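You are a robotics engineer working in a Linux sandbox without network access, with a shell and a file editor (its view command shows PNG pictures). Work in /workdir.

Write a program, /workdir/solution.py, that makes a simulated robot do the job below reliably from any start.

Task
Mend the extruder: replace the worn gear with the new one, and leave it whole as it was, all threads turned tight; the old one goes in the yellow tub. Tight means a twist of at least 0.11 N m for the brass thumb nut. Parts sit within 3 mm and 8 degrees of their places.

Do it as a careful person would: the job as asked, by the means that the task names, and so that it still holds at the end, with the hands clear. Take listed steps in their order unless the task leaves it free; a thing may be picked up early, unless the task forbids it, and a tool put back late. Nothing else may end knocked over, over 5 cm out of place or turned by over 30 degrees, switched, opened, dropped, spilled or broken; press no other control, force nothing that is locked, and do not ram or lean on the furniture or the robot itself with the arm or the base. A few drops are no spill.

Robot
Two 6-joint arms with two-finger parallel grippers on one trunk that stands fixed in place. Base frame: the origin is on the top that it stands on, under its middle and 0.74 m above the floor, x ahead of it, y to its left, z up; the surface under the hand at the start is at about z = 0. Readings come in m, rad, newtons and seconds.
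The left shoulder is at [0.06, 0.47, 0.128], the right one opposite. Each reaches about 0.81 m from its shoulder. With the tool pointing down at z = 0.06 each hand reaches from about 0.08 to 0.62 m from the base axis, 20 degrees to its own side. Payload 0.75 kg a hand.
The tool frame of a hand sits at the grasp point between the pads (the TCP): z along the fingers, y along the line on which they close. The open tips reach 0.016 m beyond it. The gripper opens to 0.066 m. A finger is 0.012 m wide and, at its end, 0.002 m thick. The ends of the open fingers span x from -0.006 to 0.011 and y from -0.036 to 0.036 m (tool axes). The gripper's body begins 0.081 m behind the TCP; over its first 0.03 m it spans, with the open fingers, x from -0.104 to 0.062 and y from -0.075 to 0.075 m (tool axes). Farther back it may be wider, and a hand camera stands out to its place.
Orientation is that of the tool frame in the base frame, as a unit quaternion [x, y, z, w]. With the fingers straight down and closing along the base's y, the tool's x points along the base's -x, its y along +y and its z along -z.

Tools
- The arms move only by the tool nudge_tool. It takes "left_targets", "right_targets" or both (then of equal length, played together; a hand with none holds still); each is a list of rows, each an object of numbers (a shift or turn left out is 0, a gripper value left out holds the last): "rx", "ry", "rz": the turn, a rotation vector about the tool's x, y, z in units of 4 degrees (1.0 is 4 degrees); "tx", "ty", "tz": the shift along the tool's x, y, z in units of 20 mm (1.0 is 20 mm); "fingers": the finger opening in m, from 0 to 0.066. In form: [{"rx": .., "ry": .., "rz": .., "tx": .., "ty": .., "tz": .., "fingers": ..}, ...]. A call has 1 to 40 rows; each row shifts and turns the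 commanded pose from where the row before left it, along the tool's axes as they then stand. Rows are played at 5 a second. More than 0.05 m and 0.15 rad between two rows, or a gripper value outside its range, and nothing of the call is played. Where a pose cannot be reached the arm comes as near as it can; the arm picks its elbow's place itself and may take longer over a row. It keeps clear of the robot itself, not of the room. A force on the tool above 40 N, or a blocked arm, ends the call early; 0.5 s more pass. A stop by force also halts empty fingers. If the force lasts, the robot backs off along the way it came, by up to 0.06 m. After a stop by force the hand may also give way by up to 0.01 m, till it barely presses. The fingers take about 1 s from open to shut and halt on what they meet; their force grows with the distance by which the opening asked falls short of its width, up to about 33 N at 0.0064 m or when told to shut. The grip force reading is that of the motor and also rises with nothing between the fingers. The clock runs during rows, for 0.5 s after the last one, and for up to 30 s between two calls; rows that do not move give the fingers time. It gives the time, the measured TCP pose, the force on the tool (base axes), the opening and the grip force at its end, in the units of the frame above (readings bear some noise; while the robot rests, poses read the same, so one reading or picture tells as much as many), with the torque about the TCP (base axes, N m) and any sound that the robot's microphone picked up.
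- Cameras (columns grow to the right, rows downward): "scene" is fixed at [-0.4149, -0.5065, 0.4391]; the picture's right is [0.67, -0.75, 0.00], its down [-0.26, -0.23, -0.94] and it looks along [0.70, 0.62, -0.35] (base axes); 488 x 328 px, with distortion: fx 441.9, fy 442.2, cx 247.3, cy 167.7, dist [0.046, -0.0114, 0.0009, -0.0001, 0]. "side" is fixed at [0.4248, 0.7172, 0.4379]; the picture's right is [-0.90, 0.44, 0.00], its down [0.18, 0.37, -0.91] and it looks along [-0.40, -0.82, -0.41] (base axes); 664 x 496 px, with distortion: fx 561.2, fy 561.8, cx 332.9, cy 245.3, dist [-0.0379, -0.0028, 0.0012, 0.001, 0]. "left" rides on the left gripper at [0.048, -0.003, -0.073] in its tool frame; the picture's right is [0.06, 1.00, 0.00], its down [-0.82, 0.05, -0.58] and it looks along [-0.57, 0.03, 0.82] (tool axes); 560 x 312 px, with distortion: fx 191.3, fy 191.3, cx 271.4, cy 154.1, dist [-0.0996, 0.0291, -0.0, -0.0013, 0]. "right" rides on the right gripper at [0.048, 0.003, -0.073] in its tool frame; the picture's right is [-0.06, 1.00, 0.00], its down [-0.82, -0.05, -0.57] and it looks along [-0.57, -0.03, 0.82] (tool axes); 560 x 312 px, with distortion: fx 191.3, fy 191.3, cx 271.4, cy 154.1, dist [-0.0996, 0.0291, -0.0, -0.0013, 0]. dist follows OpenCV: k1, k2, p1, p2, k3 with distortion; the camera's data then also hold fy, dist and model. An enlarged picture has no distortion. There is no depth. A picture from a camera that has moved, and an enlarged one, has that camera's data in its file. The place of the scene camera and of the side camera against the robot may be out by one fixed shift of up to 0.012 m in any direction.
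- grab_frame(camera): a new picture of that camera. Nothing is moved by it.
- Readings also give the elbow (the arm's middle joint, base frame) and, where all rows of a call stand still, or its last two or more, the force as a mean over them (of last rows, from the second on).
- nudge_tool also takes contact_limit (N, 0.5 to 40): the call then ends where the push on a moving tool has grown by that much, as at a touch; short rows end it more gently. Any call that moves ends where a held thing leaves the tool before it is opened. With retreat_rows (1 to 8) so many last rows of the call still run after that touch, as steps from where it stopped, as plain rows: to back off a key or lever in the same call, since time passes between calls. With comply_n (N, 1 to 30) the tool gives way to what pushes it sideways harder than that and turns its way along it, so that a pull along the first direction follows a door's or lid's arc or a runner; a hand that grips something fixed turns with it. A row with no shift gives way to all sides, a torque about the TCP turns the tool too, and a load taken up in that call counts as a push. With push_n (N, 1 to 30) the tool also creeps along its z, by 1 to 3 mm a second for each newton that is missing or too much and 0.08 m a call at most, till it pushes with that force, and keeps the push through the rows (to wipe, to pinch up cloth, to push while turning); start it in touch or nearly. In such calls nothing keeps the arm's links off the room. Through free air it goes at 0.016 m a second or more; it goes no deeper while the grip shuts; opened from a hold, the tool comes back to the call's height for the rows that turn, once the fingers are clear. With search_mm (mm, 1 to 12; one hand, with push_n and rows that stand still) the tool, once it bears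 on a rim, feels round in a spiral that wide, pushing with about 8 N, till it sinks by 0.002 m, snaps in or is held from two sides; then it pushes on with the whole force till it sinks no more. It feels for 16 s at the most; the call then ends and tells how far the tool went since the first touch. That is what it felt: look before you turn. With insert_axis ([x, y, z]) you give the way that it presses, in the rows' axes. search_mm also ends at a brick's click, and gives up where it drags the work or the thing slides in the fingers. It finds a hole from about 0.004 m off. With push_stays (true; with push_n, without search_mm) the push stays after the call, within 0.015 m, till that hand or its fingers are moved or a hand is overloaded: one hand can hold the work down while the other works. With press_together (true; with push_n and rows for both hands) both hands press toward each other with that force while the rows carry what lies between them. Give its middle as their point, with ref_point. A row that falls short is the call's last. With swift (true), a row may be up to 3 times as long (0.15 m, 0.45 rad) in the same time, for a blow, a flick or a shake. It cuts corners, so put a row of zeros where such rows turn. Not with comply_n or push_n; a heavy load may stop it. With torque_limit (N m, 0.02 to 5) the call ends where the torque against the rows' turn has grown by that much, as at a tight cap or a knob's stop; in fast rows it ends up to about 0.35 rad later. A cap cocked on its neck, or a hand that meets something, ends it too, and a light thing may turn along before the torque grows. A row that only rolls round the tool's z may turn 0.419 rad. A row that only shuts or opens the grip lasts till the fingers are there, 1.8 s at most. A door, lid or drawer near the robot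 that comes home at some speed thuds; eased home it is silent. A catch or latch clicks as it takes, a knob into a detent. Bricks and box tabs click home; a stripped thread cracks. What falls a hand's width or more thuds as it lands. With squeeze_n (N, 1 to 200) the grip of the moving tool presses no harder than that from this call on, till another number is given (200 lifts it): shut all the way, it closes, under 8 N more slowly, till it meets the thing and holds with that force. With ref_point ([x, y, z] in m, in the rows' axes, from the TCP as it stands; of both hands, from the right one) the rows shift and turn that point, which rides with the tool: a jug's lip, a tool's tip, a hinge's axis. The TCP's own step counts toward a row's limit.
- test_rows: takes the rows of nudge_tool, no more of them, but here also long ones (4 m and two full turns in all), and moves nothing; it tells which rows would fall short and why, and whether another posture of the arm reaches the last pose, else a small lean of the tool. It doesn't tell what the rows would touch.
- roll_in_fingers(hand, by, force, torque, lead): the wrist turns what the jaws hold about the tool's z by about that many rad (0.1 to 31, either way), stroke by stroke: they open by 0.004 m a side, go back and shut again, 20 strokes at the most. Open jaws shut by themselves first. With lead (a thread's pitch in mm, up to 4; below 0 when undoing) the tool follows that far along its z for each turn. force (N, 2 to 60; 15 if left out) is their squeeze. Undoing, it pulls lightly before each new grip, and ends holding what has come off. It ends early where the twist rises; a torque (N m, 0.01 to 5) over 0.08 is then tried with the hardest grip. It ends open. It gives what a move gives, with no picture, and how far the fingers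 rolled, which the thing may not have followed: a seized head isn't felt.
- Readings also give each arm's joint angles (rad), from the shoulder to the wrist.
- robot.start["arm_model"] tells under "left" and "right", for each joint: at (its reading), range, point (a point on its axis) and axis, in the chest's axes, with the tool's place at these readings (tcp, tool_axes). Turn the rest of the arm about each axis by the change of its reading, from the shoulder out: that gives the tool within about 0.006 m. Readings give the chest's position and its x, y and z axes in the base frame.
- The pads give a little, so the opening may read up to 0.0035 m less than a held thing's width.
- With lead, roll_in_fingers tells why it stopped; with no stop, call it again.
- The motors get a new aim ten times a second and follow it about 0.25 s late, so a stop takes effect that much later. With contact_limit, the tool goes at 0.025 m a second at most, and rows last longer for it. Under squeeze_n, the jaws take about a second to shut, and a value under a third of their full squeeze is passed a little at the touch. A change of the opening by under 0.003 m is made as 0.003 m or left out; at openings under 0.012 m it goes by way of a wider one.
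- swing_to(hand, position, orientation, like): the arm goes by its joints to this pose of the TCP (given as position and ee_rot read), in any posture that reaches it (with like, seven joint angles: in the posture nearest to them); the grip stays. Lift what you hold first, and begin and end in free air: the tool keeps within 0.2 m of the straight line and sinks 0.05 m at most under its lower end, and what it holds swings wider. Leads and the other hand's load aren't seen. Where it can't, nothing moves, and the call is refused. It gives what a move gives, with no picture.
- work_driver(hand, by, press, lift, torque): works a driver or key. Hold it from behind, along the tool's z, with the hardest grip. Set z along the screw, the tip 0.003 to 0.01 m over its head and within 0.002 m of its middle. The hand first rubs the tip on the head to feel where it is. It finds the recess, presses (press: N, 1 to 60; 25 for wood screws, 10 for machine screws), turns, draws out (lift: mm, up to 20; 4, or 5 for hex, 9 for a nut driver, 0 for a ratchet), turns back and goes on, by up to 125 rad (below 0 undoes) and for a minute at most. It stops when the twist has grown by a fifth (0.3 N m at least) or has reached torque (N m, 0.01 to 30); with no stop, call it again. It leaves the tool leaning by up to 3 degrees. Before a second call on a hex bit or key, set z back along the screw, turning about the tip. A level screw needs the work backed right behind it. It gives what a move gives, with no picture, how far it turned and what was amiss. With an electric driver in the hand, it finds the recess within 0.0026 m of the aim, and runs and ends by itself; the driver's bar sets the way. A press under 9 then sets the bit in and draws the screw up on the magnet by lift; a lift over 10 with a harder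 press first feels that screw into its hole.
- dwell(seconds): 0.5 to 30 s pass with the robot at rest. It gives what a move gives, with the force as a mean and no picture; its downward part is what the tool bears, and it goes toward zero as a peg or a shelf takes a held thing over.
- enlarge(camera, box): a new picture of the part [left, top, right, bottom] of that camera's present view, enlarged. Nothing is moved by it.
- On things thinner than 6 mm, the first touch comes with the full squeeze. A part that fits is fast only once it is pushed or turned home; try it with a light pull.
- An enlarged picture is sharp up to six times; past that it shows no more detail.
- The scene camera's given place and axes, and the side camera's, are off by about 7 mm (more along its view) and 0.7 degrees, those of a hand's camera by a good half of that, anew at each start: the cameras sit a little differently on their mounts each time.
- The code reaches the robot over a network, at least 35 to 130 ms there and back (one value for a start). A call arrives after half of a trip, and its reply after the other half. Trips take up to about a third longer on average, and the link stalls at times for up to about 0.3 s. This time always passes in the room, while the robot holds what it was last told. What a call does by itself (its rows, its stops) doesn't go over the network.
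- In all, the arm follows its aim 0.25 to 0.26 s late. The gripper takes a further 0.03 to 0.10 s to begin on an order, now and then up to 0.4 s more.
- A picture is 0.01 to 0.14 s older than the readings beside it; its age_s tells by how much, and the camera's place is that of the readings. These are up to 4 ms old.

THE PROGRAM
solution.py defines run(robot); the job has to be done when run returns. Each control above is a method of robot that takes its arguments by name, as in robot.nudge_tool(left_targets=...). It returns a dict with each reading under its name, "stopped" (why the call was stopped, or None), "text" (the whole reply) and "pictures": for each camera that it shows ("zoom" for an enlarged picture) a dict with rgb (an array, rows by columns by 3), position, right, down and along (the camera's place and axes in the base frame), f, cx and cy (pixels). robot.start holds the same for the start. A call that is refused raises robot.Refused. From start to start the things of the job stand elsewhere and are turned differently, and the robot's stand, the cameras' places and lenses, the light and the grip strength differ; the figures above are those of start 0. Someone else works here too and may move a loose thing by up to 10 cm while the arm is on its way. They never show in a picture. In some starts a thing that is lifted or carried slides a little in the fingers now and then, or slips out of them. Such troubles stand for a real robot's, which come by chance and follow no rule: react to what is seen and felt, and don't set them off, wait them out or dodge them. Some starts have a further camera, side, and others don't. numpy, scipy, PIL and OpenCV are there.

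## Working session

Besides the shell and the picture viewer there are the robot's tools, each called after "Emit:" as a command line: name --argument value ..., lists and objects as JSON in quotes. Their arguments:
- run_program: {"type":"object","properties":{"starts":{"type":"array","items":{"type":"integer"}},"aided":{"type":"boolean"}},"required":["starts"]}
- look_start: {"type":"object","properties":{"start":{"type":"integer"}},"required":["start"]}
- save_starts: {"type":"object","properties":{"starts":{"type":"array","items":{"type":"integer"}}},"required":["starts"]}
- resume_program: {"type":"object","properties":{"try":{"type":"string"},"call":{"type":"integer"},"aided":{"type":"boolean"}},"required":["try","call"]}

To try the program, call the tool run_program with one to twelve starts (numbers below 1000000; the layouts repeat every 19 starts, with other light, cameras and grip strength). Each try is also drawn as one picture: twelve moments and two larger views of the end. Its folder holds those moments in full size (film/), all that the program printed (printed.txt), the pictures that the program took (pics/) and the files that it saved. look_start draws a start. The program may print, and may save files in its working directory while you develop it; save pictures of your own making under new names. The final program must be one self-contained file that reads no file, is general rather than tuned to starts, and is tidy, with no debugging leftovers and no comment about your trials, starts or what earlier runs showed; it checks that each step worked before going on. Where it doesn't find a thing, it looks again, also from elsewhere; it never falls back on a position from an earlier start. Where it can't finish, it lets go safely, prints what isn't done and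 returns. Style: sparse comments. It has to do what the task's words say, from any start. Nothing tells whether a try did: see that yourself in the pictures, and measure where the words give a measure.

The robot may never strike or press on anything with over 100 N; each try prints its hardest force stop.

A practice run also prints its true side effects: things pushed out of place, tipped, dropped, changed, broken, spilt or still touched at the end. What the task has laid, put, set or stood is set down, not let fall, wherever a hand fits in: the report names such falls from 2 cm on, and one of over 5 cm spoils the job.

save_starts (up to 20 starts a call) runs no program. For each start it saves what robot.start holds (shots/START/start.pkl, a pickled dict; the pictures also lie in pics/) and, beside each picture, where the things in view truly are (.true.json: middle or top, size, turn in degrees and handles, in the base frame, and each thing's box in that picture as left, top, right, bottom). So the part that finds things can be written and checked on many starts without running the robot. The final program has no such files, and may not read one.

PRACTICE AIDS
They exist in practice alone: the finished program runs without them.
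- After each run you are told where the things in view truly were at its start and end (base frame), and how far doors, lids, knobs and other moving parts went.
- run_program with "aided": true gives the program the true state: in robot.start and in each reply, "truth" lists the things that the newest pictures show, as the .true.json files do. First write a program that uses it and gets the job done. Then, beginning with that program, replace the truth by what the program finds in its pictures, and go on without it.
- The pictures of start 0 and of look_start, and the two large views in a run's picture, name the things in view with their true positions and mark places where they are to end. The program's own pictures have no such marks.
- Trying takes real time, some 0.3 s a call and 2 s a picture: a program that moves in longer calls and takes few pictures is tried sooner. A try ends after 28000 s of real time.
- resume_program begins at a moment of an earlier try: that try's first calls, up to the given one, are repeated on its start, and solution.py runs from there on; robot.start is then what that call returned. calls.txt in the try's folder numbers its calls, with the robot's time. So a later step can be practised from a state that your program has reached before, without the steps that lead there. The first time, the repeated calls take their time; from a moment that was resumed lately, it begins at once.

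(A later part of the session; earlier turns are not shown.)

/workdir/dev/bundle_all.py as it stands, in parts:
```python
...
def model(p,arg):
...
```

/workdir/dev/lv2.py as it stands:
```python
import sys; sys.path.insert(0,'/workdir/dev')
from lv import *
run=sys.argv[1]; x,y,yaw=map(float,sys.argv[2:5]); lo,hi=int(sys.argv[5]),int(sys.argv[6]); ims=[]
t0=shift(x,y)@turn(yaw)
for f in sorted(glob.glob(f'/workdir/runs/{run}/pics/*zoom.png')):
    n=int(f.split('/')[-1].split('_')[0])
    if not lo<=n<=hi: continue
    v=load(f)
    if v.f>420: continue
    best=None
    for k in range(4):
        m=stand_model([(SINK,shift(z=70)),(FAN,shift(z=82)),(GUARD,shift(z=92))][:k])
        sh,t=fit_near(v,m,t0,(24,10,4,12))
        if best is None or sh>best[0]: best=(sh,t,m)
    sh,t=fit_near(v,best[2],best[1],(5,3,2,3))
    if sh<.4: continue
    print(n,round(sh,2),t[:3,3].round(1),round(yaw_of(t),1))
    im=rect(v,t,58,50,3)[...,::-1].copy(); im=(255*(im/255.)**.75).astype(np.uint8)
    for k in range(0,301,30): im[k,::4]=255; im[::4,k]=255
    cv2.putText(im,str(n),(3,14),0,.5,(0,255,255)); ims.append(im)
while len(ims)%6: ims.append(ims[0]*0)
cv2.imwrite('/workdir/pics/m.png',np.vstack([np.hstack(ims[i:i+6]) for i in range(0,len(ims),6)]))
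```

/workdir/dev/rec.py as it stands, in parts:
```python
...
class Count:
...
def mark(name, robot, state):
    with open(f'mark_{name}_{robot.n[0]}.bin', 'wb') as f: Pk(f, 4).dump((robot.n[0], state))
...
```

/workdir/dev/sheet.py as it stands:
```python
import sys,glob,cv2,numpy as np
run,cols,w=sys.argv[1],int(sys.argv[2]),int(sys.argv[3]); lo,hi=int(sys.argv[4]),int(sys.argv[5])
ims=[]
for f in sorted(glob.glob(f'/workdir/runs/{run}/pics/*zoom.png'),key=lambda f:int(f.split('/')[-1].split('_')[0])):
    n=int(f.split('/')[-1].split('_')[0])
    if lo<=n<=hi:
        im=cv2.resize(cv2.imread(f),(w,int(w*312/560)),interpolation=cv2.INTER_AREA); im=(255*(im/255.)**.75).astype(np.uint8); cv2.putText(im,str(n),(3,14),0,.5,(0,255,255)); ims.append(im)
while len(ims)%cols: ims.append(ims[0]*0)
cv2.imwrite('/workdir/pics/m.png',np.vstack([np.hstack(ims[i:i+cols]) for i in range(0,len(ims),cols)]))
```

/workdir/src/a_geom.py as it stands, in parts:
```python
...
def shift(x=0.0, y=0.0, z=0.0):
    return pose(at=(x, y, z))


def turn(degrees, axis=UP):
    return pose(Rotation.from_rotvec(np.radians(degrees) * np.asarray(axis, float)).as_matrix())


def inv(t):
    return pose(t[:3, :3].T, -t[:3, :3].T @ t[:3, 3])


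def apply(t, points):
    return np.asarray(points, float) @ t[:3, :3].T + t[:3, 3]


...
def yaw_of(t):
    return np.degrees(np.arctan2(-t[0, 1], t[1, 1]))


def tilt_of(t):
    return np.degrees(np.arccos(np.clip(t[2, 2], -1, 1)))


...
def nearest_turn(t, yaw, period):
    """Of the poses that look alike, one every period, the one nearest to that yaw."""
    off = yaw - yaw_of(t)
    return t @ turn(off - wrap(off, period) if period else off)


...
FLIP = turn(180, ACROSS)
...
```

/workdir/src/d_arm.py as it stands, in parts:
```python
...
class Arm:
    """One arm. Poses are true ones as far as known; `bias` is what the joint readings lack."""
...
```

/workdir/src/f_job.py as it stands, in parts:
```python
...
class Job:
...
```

View /workdir/pics/m.png

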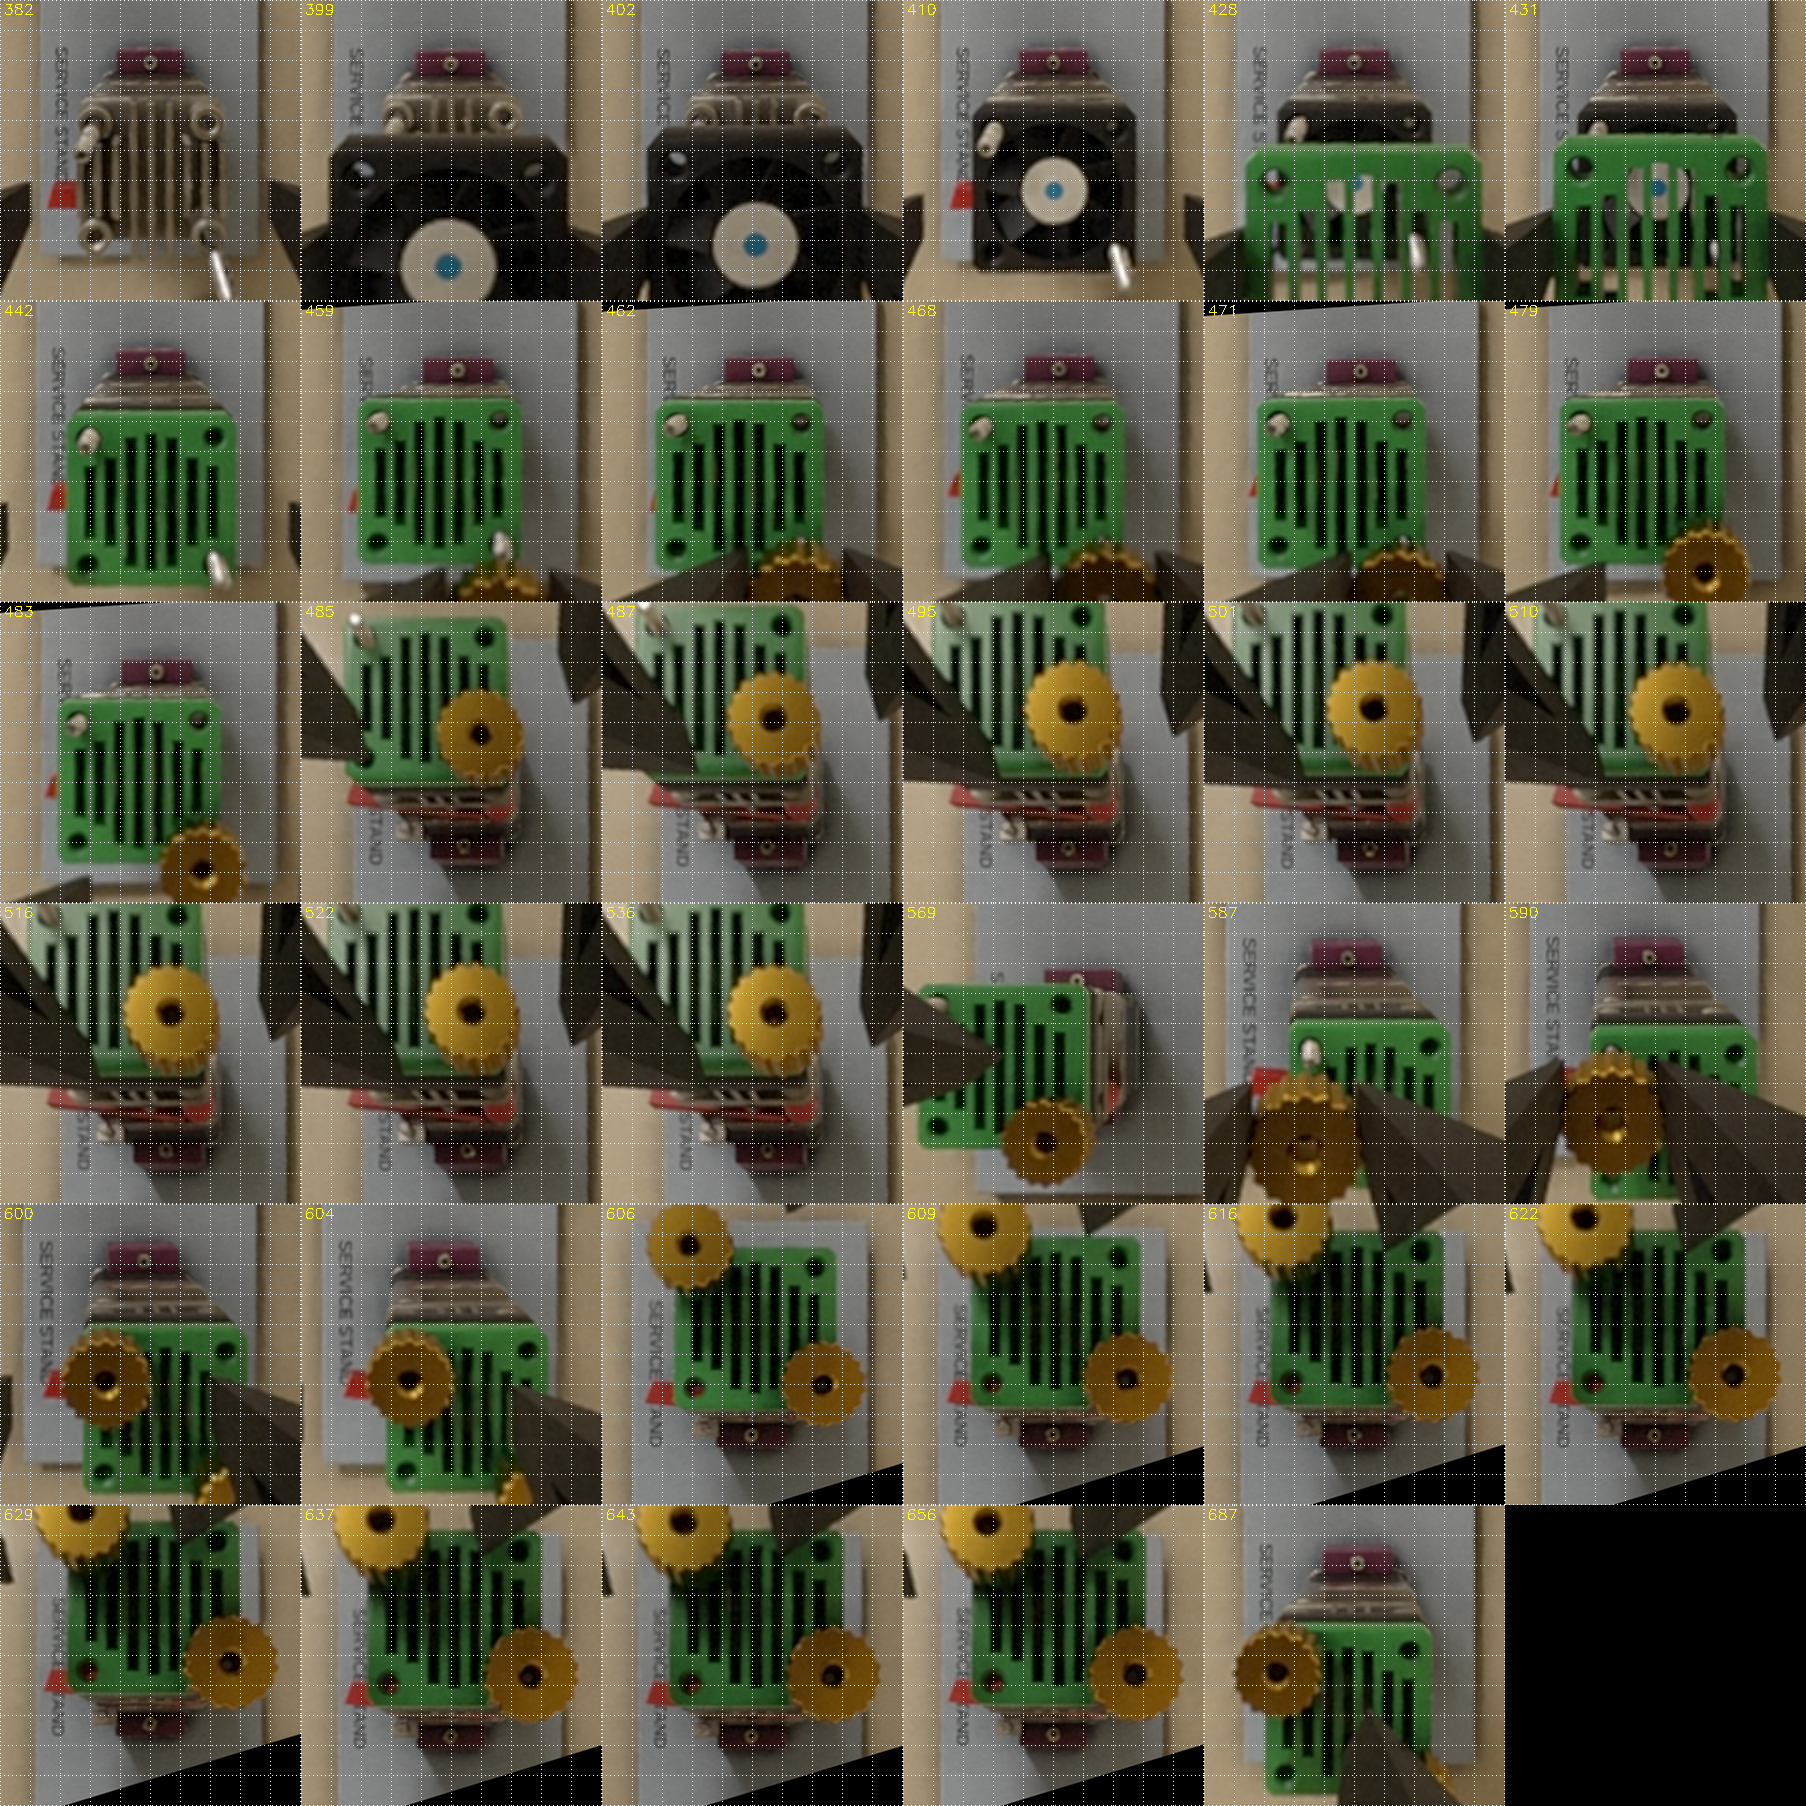

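```bash
cd /workdir && cat dev/mk.sh; echo ----; cat dev/rec.py; echo ----; cat dev/util.py; echo ----; cat dev/ed.py; ls src; sed -n 415,445p runs/046_start162/calls.txt | tr '\n' ';'; python3 dev/lv2.py 046_start160 140 -95 -136 380 800
```

```text
#!/bin/bash
# mk.sh [-m markfile] files...
cd /workdir; M=""; if [ "$1" = -m ]; then M=$2; shift 2; fi
cat src/*.py dev/rec.py "$@" > solution.py
if [ -n "$M" ]; then python3 -c "
import base64,zlib;print('STATE =',base64.b64encode(zlib.compress(open('$M','rb').read())))" >> solution.py; fi
python3 -c "exec(open('solution.py').read())"
----


import pickle, time
np.set_printoptions(precision=2, suppress=True, linewidth=200)
def keep(name, arm, view, **extra):
    cv2.imwrite(name + '.jpg', view.rgb[..., ::-1], [1, 97, cv2.IMWRITE_JPEG_SAMPLING_FACTOR, cv2.IMWRITE_JPEG_SAMPLING_FACTOR_444])
    v = View.__new__(View); v.__dict__.update(view.__dict__); d = dict(v.__dict__); d.pop('smooth'); d.pop('rgb'); d.pop('mask', 0)
    pickle.dump(dict(view=d, q=arm.q, tool=arm.tool, eye=arm.eye, width=arm.width, side=arm.side, bias=arm.bias, **extra), open(name + '.pkl', 'wb'))
def truth(reply, name, k=0):
    t = [t for t in reply['truth'] if t['name'] == name and 'centre' in t][k]
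    return shift(*(1000 * np.array(t['centre']))) @ turn(t['yaw'])
import base64, zlib, io
class Count:
    def __init__(s, robot, n=0): s.__dict__['r'] = robot; s.__dict__['n'] = [n]
    def __getattr__(s, k):
        v = getattr(s.r, k)
        if k in ('start', 'Refused'): return v
        def f(**kw):
            s.n[0] += 1; r = v(**kw)
            if r.get('truth') and 'LOG' in globals(): LOG['truth'] = r['truth']
            return r
        return f
class Pk(pickle.Pickler):
    def persistent_id(s, o):
        if isinstance(o, Count): return ('robot',)
        if isinstance(o, type) and globals().get(o.__name__) is o and o.__module__ == __name__: return ('class', o.__name__)
        if isinstance(o, np.ndarray) and o.ndim == 3 and o.size > 1e5: return ('blank', o.shape, o.dtype.str)
    def reducer_override(s, o):
        if not isinstance(o, type) and type(o).__module__ == __name__ and not callable(o): return (object.__new__, (type(o),), o.__dict__)
        return NotImplemented
def mark(name, robot, state):
    with open(f'mark_{name}_{robot.n[0]}.bin', 'wb') as f: Pk(f, 4).dump((robot.n[0], state))
def restore(robot):
    c = Count(robot)
    if 'STATE' not in globals(): return c, None
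    u = type('U', (pickle.Unpickler,), {'persistent_load': lambda s, p: c if p[0] == 'robot' else globals()[p[1]] if p[0] == 'class' else np.zeros(p[1], p[2])})
    c.n[0], state = u(io.BytesIO(zlib.decompress(base64.b64decode(STATE)))).load()
    return c, state
----
import pickle,glob,os,sys
for _f in sorted(glob.glob('/workdir/src/*.py')):
    if os.path.basename(_f)[0] in os.environ.get('PARTS','abcdefghijklmnopqrstuvw'): exec(compile(open(_f).read(),_f,'exec'))
np.set_printoptions(precision=2,suppress=True,linewidth=200)
def load(f):
    p=pickle.load(open(f,'rb')); v=View(p); v.extra=p.get('extra'); return v
def grid(ims,cols):
    ims=list(ims)
    while len(ims)%cols: ims.append(ims[0]*0)
    return np.vstack([np.hstack(ims[i:i+cols]) for i in range(0,len(ims),cols)])
def bgr(v,s=1,g=0.75):
    im=cv2.resize(v.rgb[...,::-1],None,fx=s,fy=s,interpolation=cv2.INTER_CUBIC); return (255*(im/255.)**g).astype(np.uint8)
def dots(im,us,s,col,r=18):
    for u in us: cv2.circle(im,tuple(((u+.5)*s*16-8).astype(int)),r,col,-1,cv2.LINE_AA,4)
    return im
def draw(v,t,E,s=1.5,boxes=(),mask=None,im=None,txt=None):
    im=bgr(v,s) if im is None else im
    E=E[visible(v,t,E,boxes,mask)]
    if len(E):
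        n,tg,w=find_edges(v,t,E,3); u=v.project(apply(t,E[:,:3])); g=(w>0)&(np.abs(((tg-u)*n).sum(1))<1.5)
        dots(im,u[g],s,(255,255,0)); dots(im,u[~g],s,(0,0,255))
    if txt: cv2.putText(im,txt,(4,14),0,0.5,(0,255,255))
    return im
def ortho(v,T,z,half,res=0.1,c=(0,0),st=None):
    n=int(round(2*half/res)); x=-half+np.arange(n)*res; X,Y=np.meshgrid(x+c[0],-x+c[1]); m=v.project(apply(T,np.stack([X,Y,X*0+z],-1))).astype(np.float32)
    im=cv2.remap(v.rgb[...,::-1],m[...,0],m[...,1],cv2.INTER_CUBIC); im=(255*(im/255.)**0.65).astype(np.uint8)
    st=st or (5 if half>12 else 2)
    for g in range(-100,101,st):
        for ax in (0,1):
            i=int(round((g-c[0]+half)/res)) if ax==0 else int(round((half-g+c[1])/res))
            if 0<=i<len(x):
                sl=(slice(None,None,4),i) if ax==0 else (i,slice(None,None,4)); im[sl]=(255,255,0)
                cv2.putText(im,str(g),(i+1,10) if ax==0 else (0,i-2),0,0.35,(0,255,255))
    return im
def bundle(groups,Ts,model,par,free,boxes=(),rngs=(8,6,4,3,3),prior=None,T0=None,quiet=False,pprior=0.3):
    """groups[i]: list of (view,arg,mask) sharing pose Ts[i]; model(par,arg)->edges"""
    par=dict(par); nv=len(groups); nf=len(free); T0=list(Ts) if T0 is None else T0; Ts=list(Ts)
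    for rng in rngs:
        M=[]
        for i,g in enumerate(groups):
            for v,arg,mask in g:
                E=model(par,arg); ok=visible(v,Ts[i],E,boxes(arg) if callable(boxes) else boxes,mask)
                if ok.any(): M.append((i,v,arg,ok,*find_edges(v,Ts[i],E[ok],rng)))
        for it in range(4):
            H=np.eye(6*nv+nf)*1e-6; b=np.zeros(6*nv+nf); sc=max(rng/1.5*0.75**it,0.6); st=[]; cache={}
            for i,v,arg,ok,n,tg,w in M:
                key=repr(arg)
                if key not in cache: cache[key]=[model(par,arg)]+[model({**par,k:par[k]+1e-3},arg) for k in free]
                Es=cache[key]; u,Jm=pixel_jacobian(v,Ts[i],Es[0][ok,:3],n); r=((tg-u)*n).sum(1)
                Jm=np.c_[tuple([Jm]+[((v.project(apply(Ts[i],e[ok,:3]))-u)*n).sum(1)/1e-3 for e in Es[1:]])]
                ww=w/(1+(r/sc)**2)**2; ix=np.r_[6*i+np.arange(6),6*nv+np.arange(nf)].astype(int)
                H[np.ix_(ix,ix)]+=Jm.T@(Jm*ww[:,None]); b[ix]+=Jm.T@(ww*r)
                good=(w>0)&(np.abs(r)<1.5); st.append((good.mean(),np.sqrt(np.mean(r[good]**2)) if good.any() else 9))
            if prior is not None:
                K=1/np.r_[prior[:3],np.radians(prior[3:])]**2
                for i in range(nv):
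                    ix=6*i+np.arange(6); H[ix,ix]+=K; b[ix]-=K*to_vec(inv(T0[i])@Ts[i])
            ix=6*nv+np.arange(nf); H[ix,ix]+=pprior
            d=np.linalg.solve(H,b); Ts=[T@from_vec(d[6*i:6*i+6]) for i,T in enumerate(Ts)]
            for j,k in enumerate(free): par[k]+=d[6*nv+j]
    if not quiet:
        sd=np.sqrt(np.diag(np.linalg.inv(H))[6*nv:])*0.4
        print(', '.join('%s=%.2f(%.2f)'%(k,par[k],s) for k,s in zip(free,sd))); st=np.array(st); print('share mean %.2f min %.2f rms %.2f'%(st[:,0].mean(),st[:,0].min(),st[:,1].mean()))
    return Ts,par
def rload(f):
    d=pickle.load(open(f,'rb')); v=View.__new__(View); v.__dict__.update(d['view'])
    if 'rgb' not in d['view']: v.rgb=cv2.imread(f[:-4]+'.jpg')[...,::-1].copy()
    v.smooth=cv2.GaussianBlur(v.rgb.astype(np.float32),(0,0),0.7); d['v']=v
    d['mask']=v.mask=hull_mask(v,[apply(inv(d['eye']),p) for p in finger_outline(d['width'])]); return d
----
def sub(p, old, new):
    s=open(p).read(); assert s.count(old)==1,(p,old,s.count(old)); open(p,'w').write(s.replace(old,new))
def between(p, a, b, new):
    s=open(p).read(); i=s.index(a); j=s.index(b,i) if b else len(s); open(p,'w').write(s[:i]+new+s[j:])
A,B,C,D,T,F=['/workdir/src/'+n for n in 'a_geom.py b_vision.py c_models.py d_arm.py e_table.py f_job.py'.split()]
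a_geom.py
b_vision.py
c_models.py
d_arm.py
e_table.py
f_job.py
415 569.0 s enlarge;416 570.6 s nudge_tool;417 572.0 s nudge_tool;418 573.3 s nudge_tool;419 574.5 s nudge_tool;420 575.2 s nudge_tool;421 575.3 s enlarge;422 576.4 s nudge_tool;423 576.4 s enlarge;424 576.6 s enlarge;425 578.0 s nudge_tool;426 579.4 s nudge_tool;427 580.7 s nudge_tool;428 582.1 s nudge_tool;429 583.4 s nudge_tool;430 584.6 s nudge_tool;431 585.7 s nudge_tool;432 585.8 s enlarge;433 585.8 s enlarge;434 586.8 s nudge_tool;435 587.6 s nudge_tool;436 587.6 s enlarge;437 590.5 s nudge_tool;438 590.5 s enlarge;439 591.7 s nudge_tool;440 591.8 s enlarge;441 593.2 s nudge_tool;442 594.5 s nudge_tool;443 595.9 s nudge_tool;444 596.8 s nudge_tool;445 600.6 s nudge_tool;384 0.6 [ 139.5 -100.7    4. ] -134.9
386 0.44 [149.4 -88.   -5.1] -134.4
387 0.59 [ 139.5 -100.6    3.1] -134.6
396 0.42 [151.4 -88.5   2.1] -136.1
398 0.42 [152.3 -88.3   2.5] -134.7
401 0.86 [ 140.2 -100.5    3.7] -134.8
402 0.81 [ 140.1 -100.4    3.6] -134.9
432 0.5 [ 139.  -102.     3.8] -134.7
435 0.48 [ 139.5 -100.9    3.2] -134.9
452 0.84 [ 140.  -101.3    3.5] -134.9
455 0.91 [ 139.6 -101.     3.1] -134.8
474 0.76 [ 138.6 -101.5    3. ] -134.8
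477 0.71 [ 138.8 -101.     1.3] -134.4
489 0.96 [ 139.4 -100.7    2.9] -134.8
508 0.68 [ 138.2 -100.5    2.4] -134.7
511 0.62 [ 138.6 -100.7    2.7] -134.7
519 0.7 [ 138.2 -100.8    3.8] -134.8
522 0.62 [ 138.8 -100.6    3.1] -134.8
526 0.64 [ 138.3 -100.7    3.8] -134.6
529 0.62 [ 138.6 -100.6    2.9] -134.7
533 0.69 [ 137.5 -111.4   11. ] -136.6
536 0.53 [ 131.7 -112.1   -7.7] -137.1
537 0.51 [ 131.1 -113.1   -9.9] -136.4
539 0.91 [ 135.3 -115.3    2. ] -136.1
540 0.95 [ 135.  -115.7    1.8] -136.0
542 0.7 [ 135.7 -115.8    1.4] -136.5
545 0.6 [ 136.6 -115.7    3.3] -136.6
550 0.76 [ 135.9 -115.6    2.4] -136.5
554 0.81 [ 135.9 -115.7    2.4] -136.5
556 0.9 [ 132.8 -111.2    2.1] -136.4
558 0.94 [ 132.8 -110.2    1.9] -136.7
566 0.95 [ 133.9 -110.3    2.1] -136.4
573 0.96 [ 133.7 -110.4    2. ] -136.4
581 0.96 [ 133.6 -110.5    2.2] -136.3
589 0.94 [ 133.6 -110.1    2.4] -136.3
596 0.94 [ 133.5 -110.1    2.1] -136.7
609 0.94 [ 133.6 -110.4    2.5] -136.5
642 0.69 [ 134.5 -115.9    3.2] -136.6
663 0.82 [ 137.  -117.4    3.4] -137.0
666 0.77 [ 137.4 -116.4    3. ] -136.6
671 0.8 [ 137.4 -116.5    4. ] -136.9
675 0.79 [ 136.7 -116.6    3.6] -136.7
677 0.81 [ 134.4 -111.3    2.8] -136.3
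679 0.76 [ 134.9 -111.     2.7] -136.7
689 0.75 [ 135.5 -110.7    2.7] -136.3
697 0.74 [ 135.1 -111.4    2.9] -136.3
703 0.74 [ 135.6 -110.9    2.8] -136.2
715 0.75 [ 135.3 -111.     2.9] -136.4
721 0.75 [ 135.5 -111.     3. ] -136.5
741 0.75 [ 135.5 -111.     2.8] -136.2
780 0.79 [ 135.8 -116.4    3.2] -136.7
```

```bash
cd /workdir && python3 dev/sheet.py 046_start160 4 480 505 556 && cp pics/m.png pics/m160.png && python3 dev/sheet.py 046_start162 4 480 459 483
```

```text
(no output)
```

View /workdir/pics/m160.png

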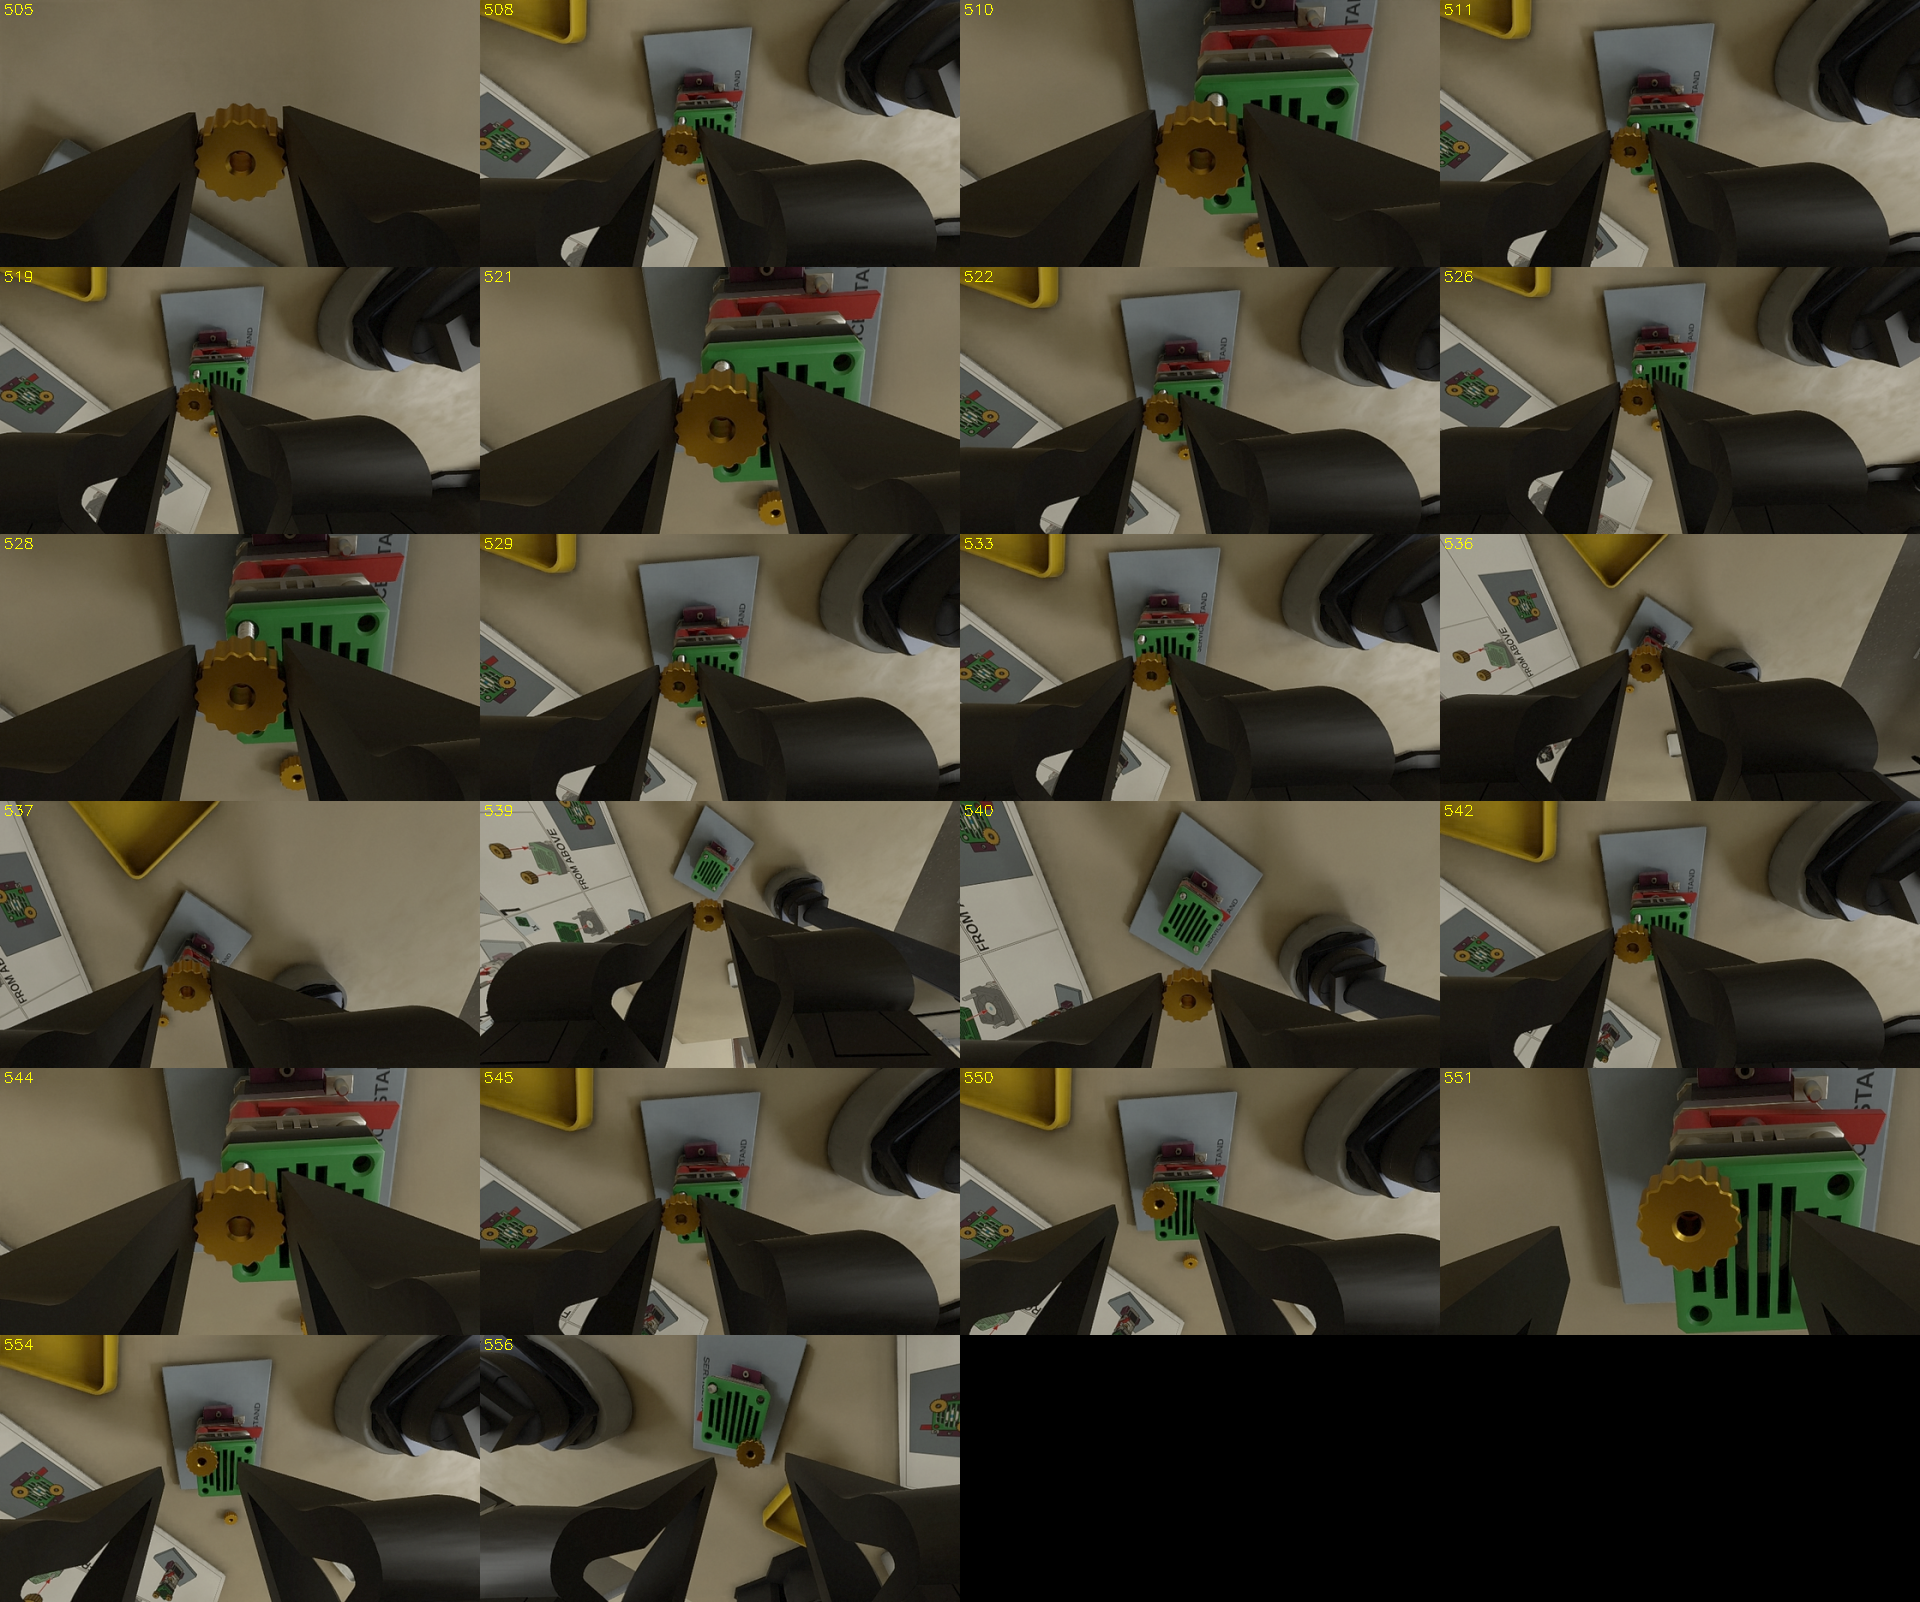

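View /workdir/pics/m.png

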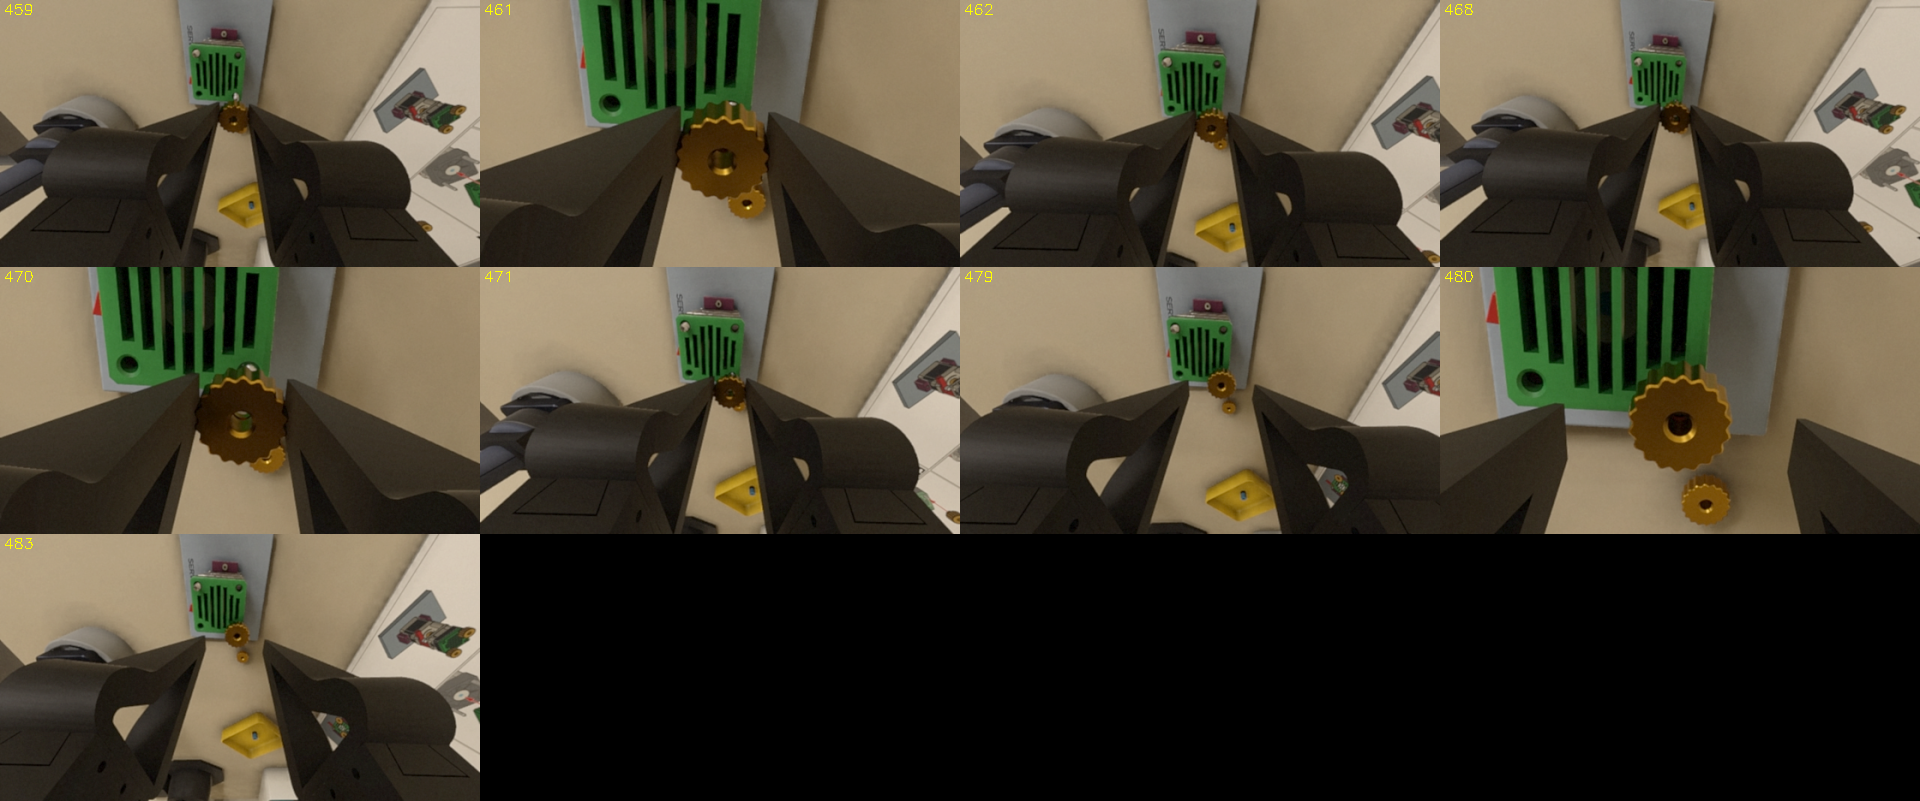

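```bash
cd /workdir && cat dev/diag2.py; echo -----; cat dev/diag1.py; echo -----; ls -t dev | head -12; sed -n 1122,1140p solution.py
```

```text
def run(robot):
    for side in ("left", "right"):
        robot.start["pictures"][side] = robot.grab_frame(camera=side)["pictures"][side]
    job = Job(robot)
    job.survey()
    arm = job.nearest(job.stand)
    def yaws():
        r = robot.grab_frame(camera=arm.side)
        return [t['yaw'] for t in r['truth'] if 'centre' in t and t['name'] in ('brass thumb nut', 'extruder motor')]
    for nut in job.nuts:
        job.above_nut(arm, nut)
        idle = []
        arm.send(arm.rest_rows() + arm.roll_rows(-40 - arm.roll))
        for _ in range(6):
            arm.send(arm.roll_rows(5)); idle.append(-arm.twist)
        print('free', np.round(idle, 3))
        job.wind(arm, nut, -10)
        print('gripped', yaws(), round(arm.roll, 1))
        out = []
        for k in range(9):
            arm.send(arm.roll_rows(1.5))
            out.append('%.1f:%.3f%s' % (arm.roll, -arm.twist - np.median(idle), yaws()))
        print(' '.join(out))
        job.release(arm)
        arm.move(shift(z=20) @ arm.tool, step=8)
-----
def run(robot):
    s = robot.start
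    print('\n'.join(l for l in s['text'].split('\n') if not l.startswith(('left', 'chest'))))
    print(robot.test_rows(right_targets=[{"tz": -0.05}])['text'])
    print(s['arm_model']['right']['range'])
-----
lv2.py
lv.py
ev.py
clean_045.py
sv2.py
st5.py
st4.pkl
st4.py
st3.py
st2.py
st1.pkl
st1.py
            options += [(own[i], arm, i) for i in np.flatnonzero((asides < 160) & (near > -20) & (far > -50))]
        for _, arm, i in sorted(options, key=lambda option: -option[0]):
            if arm.distance_to(part.place[:3, 3]) > 160 and self.gets_at(arm, tools[i]):
                return arm, grasps[i]
        raise Trouble(f"no hand gets at the {part.name}")

    # ---- handling

    def grip(self, arm, part, at):
        """Shuts the fingers on the part, which lies at that pose."""
        arm.fingers(0)
        if abs(arm.width - part.width) > 2.5:
            arm.fingers(part.opening)
            return False
        held = inv(arm.tool) @ at
        held[1, 3] = 0
        arm.load, arm.held = part, held
        return True
```

```bash
cd /workdir && cat > dev/y1.py <<'E'
LOG = {'on': None}
_send = Arm.send
def tr(reply, name):
    return [t for t in reply.get('truth') or () if t['name'] == name and 'centre' in t]
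def send(self, rows):
    try:
        return _send(self, rows)
    finally:
        if LOG['on']:
            job, part = LOG['on']; r = self.reply
            at = (inv(job.stand) @ self.tool @ self.held)[:3, 3] - np.r_[part.home[:2, 3], 0]
            m = tr(r, 'extruder motor'); lv = tr(r, 'idler lever')
            name = {'thumb nut': 'brass thumb nut', 'fan': 'cooling fan', 'guard': 'fan guard'}.get(part.name, part.name)
            mine = ''
            if m and tr(r, name):
                M = shift(*(1000 * np.array(m[0]['centre'])))
                c = min((1000 * np.array(t['centre']) for t in tr(r, name)), key=lambda c: np.linalg.norm(c - (self.tool @ self.held)[:3, 3]))
                mine = apply(inv(M @ turn(nearest_turn(turn(m[0]['yaw']), yaw_of(job.stand), 180) is None or yaw_of(nearest_turn(turn(m[0]['yaw']), yaw_of(job.stand), 180)))), c) - np.r_[part.home[:2, 3], part.model.height / 2 - 53]
            print(self.robot.n[0], len(rows), 'at', at, 'true', mine, 'F', np.array(r[self.side + '_force']), 'w%.1f' % self.width,
                  'motor', m and (1000 * np.array(m[0]['centre']), m[0]['yaw']), lv and lv[0]['yaw'])
Arm.send = send
_put = Job.put_on
def put_on(self, arm, part):
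    mark(part.name.replace(' ', ''), arm.robot, (self, self.arms.index(arm), self.parts.index(part)))
    print('PUT', part.name, arm.side, 'held', arm.held[:3, 3], 'tilt', tilt_of(arm.held @ FLIP))
    LOG['on'] = self, part
    try:
        return _put(self, arm, part)
    finally:
        LOG['on'] = None
Job.put_on = put_on
_run = run
def run(robot):
    _run(Count(robot))
E
dev/mk.sh dev/y1.py && echo ok
```

```text
ok
```

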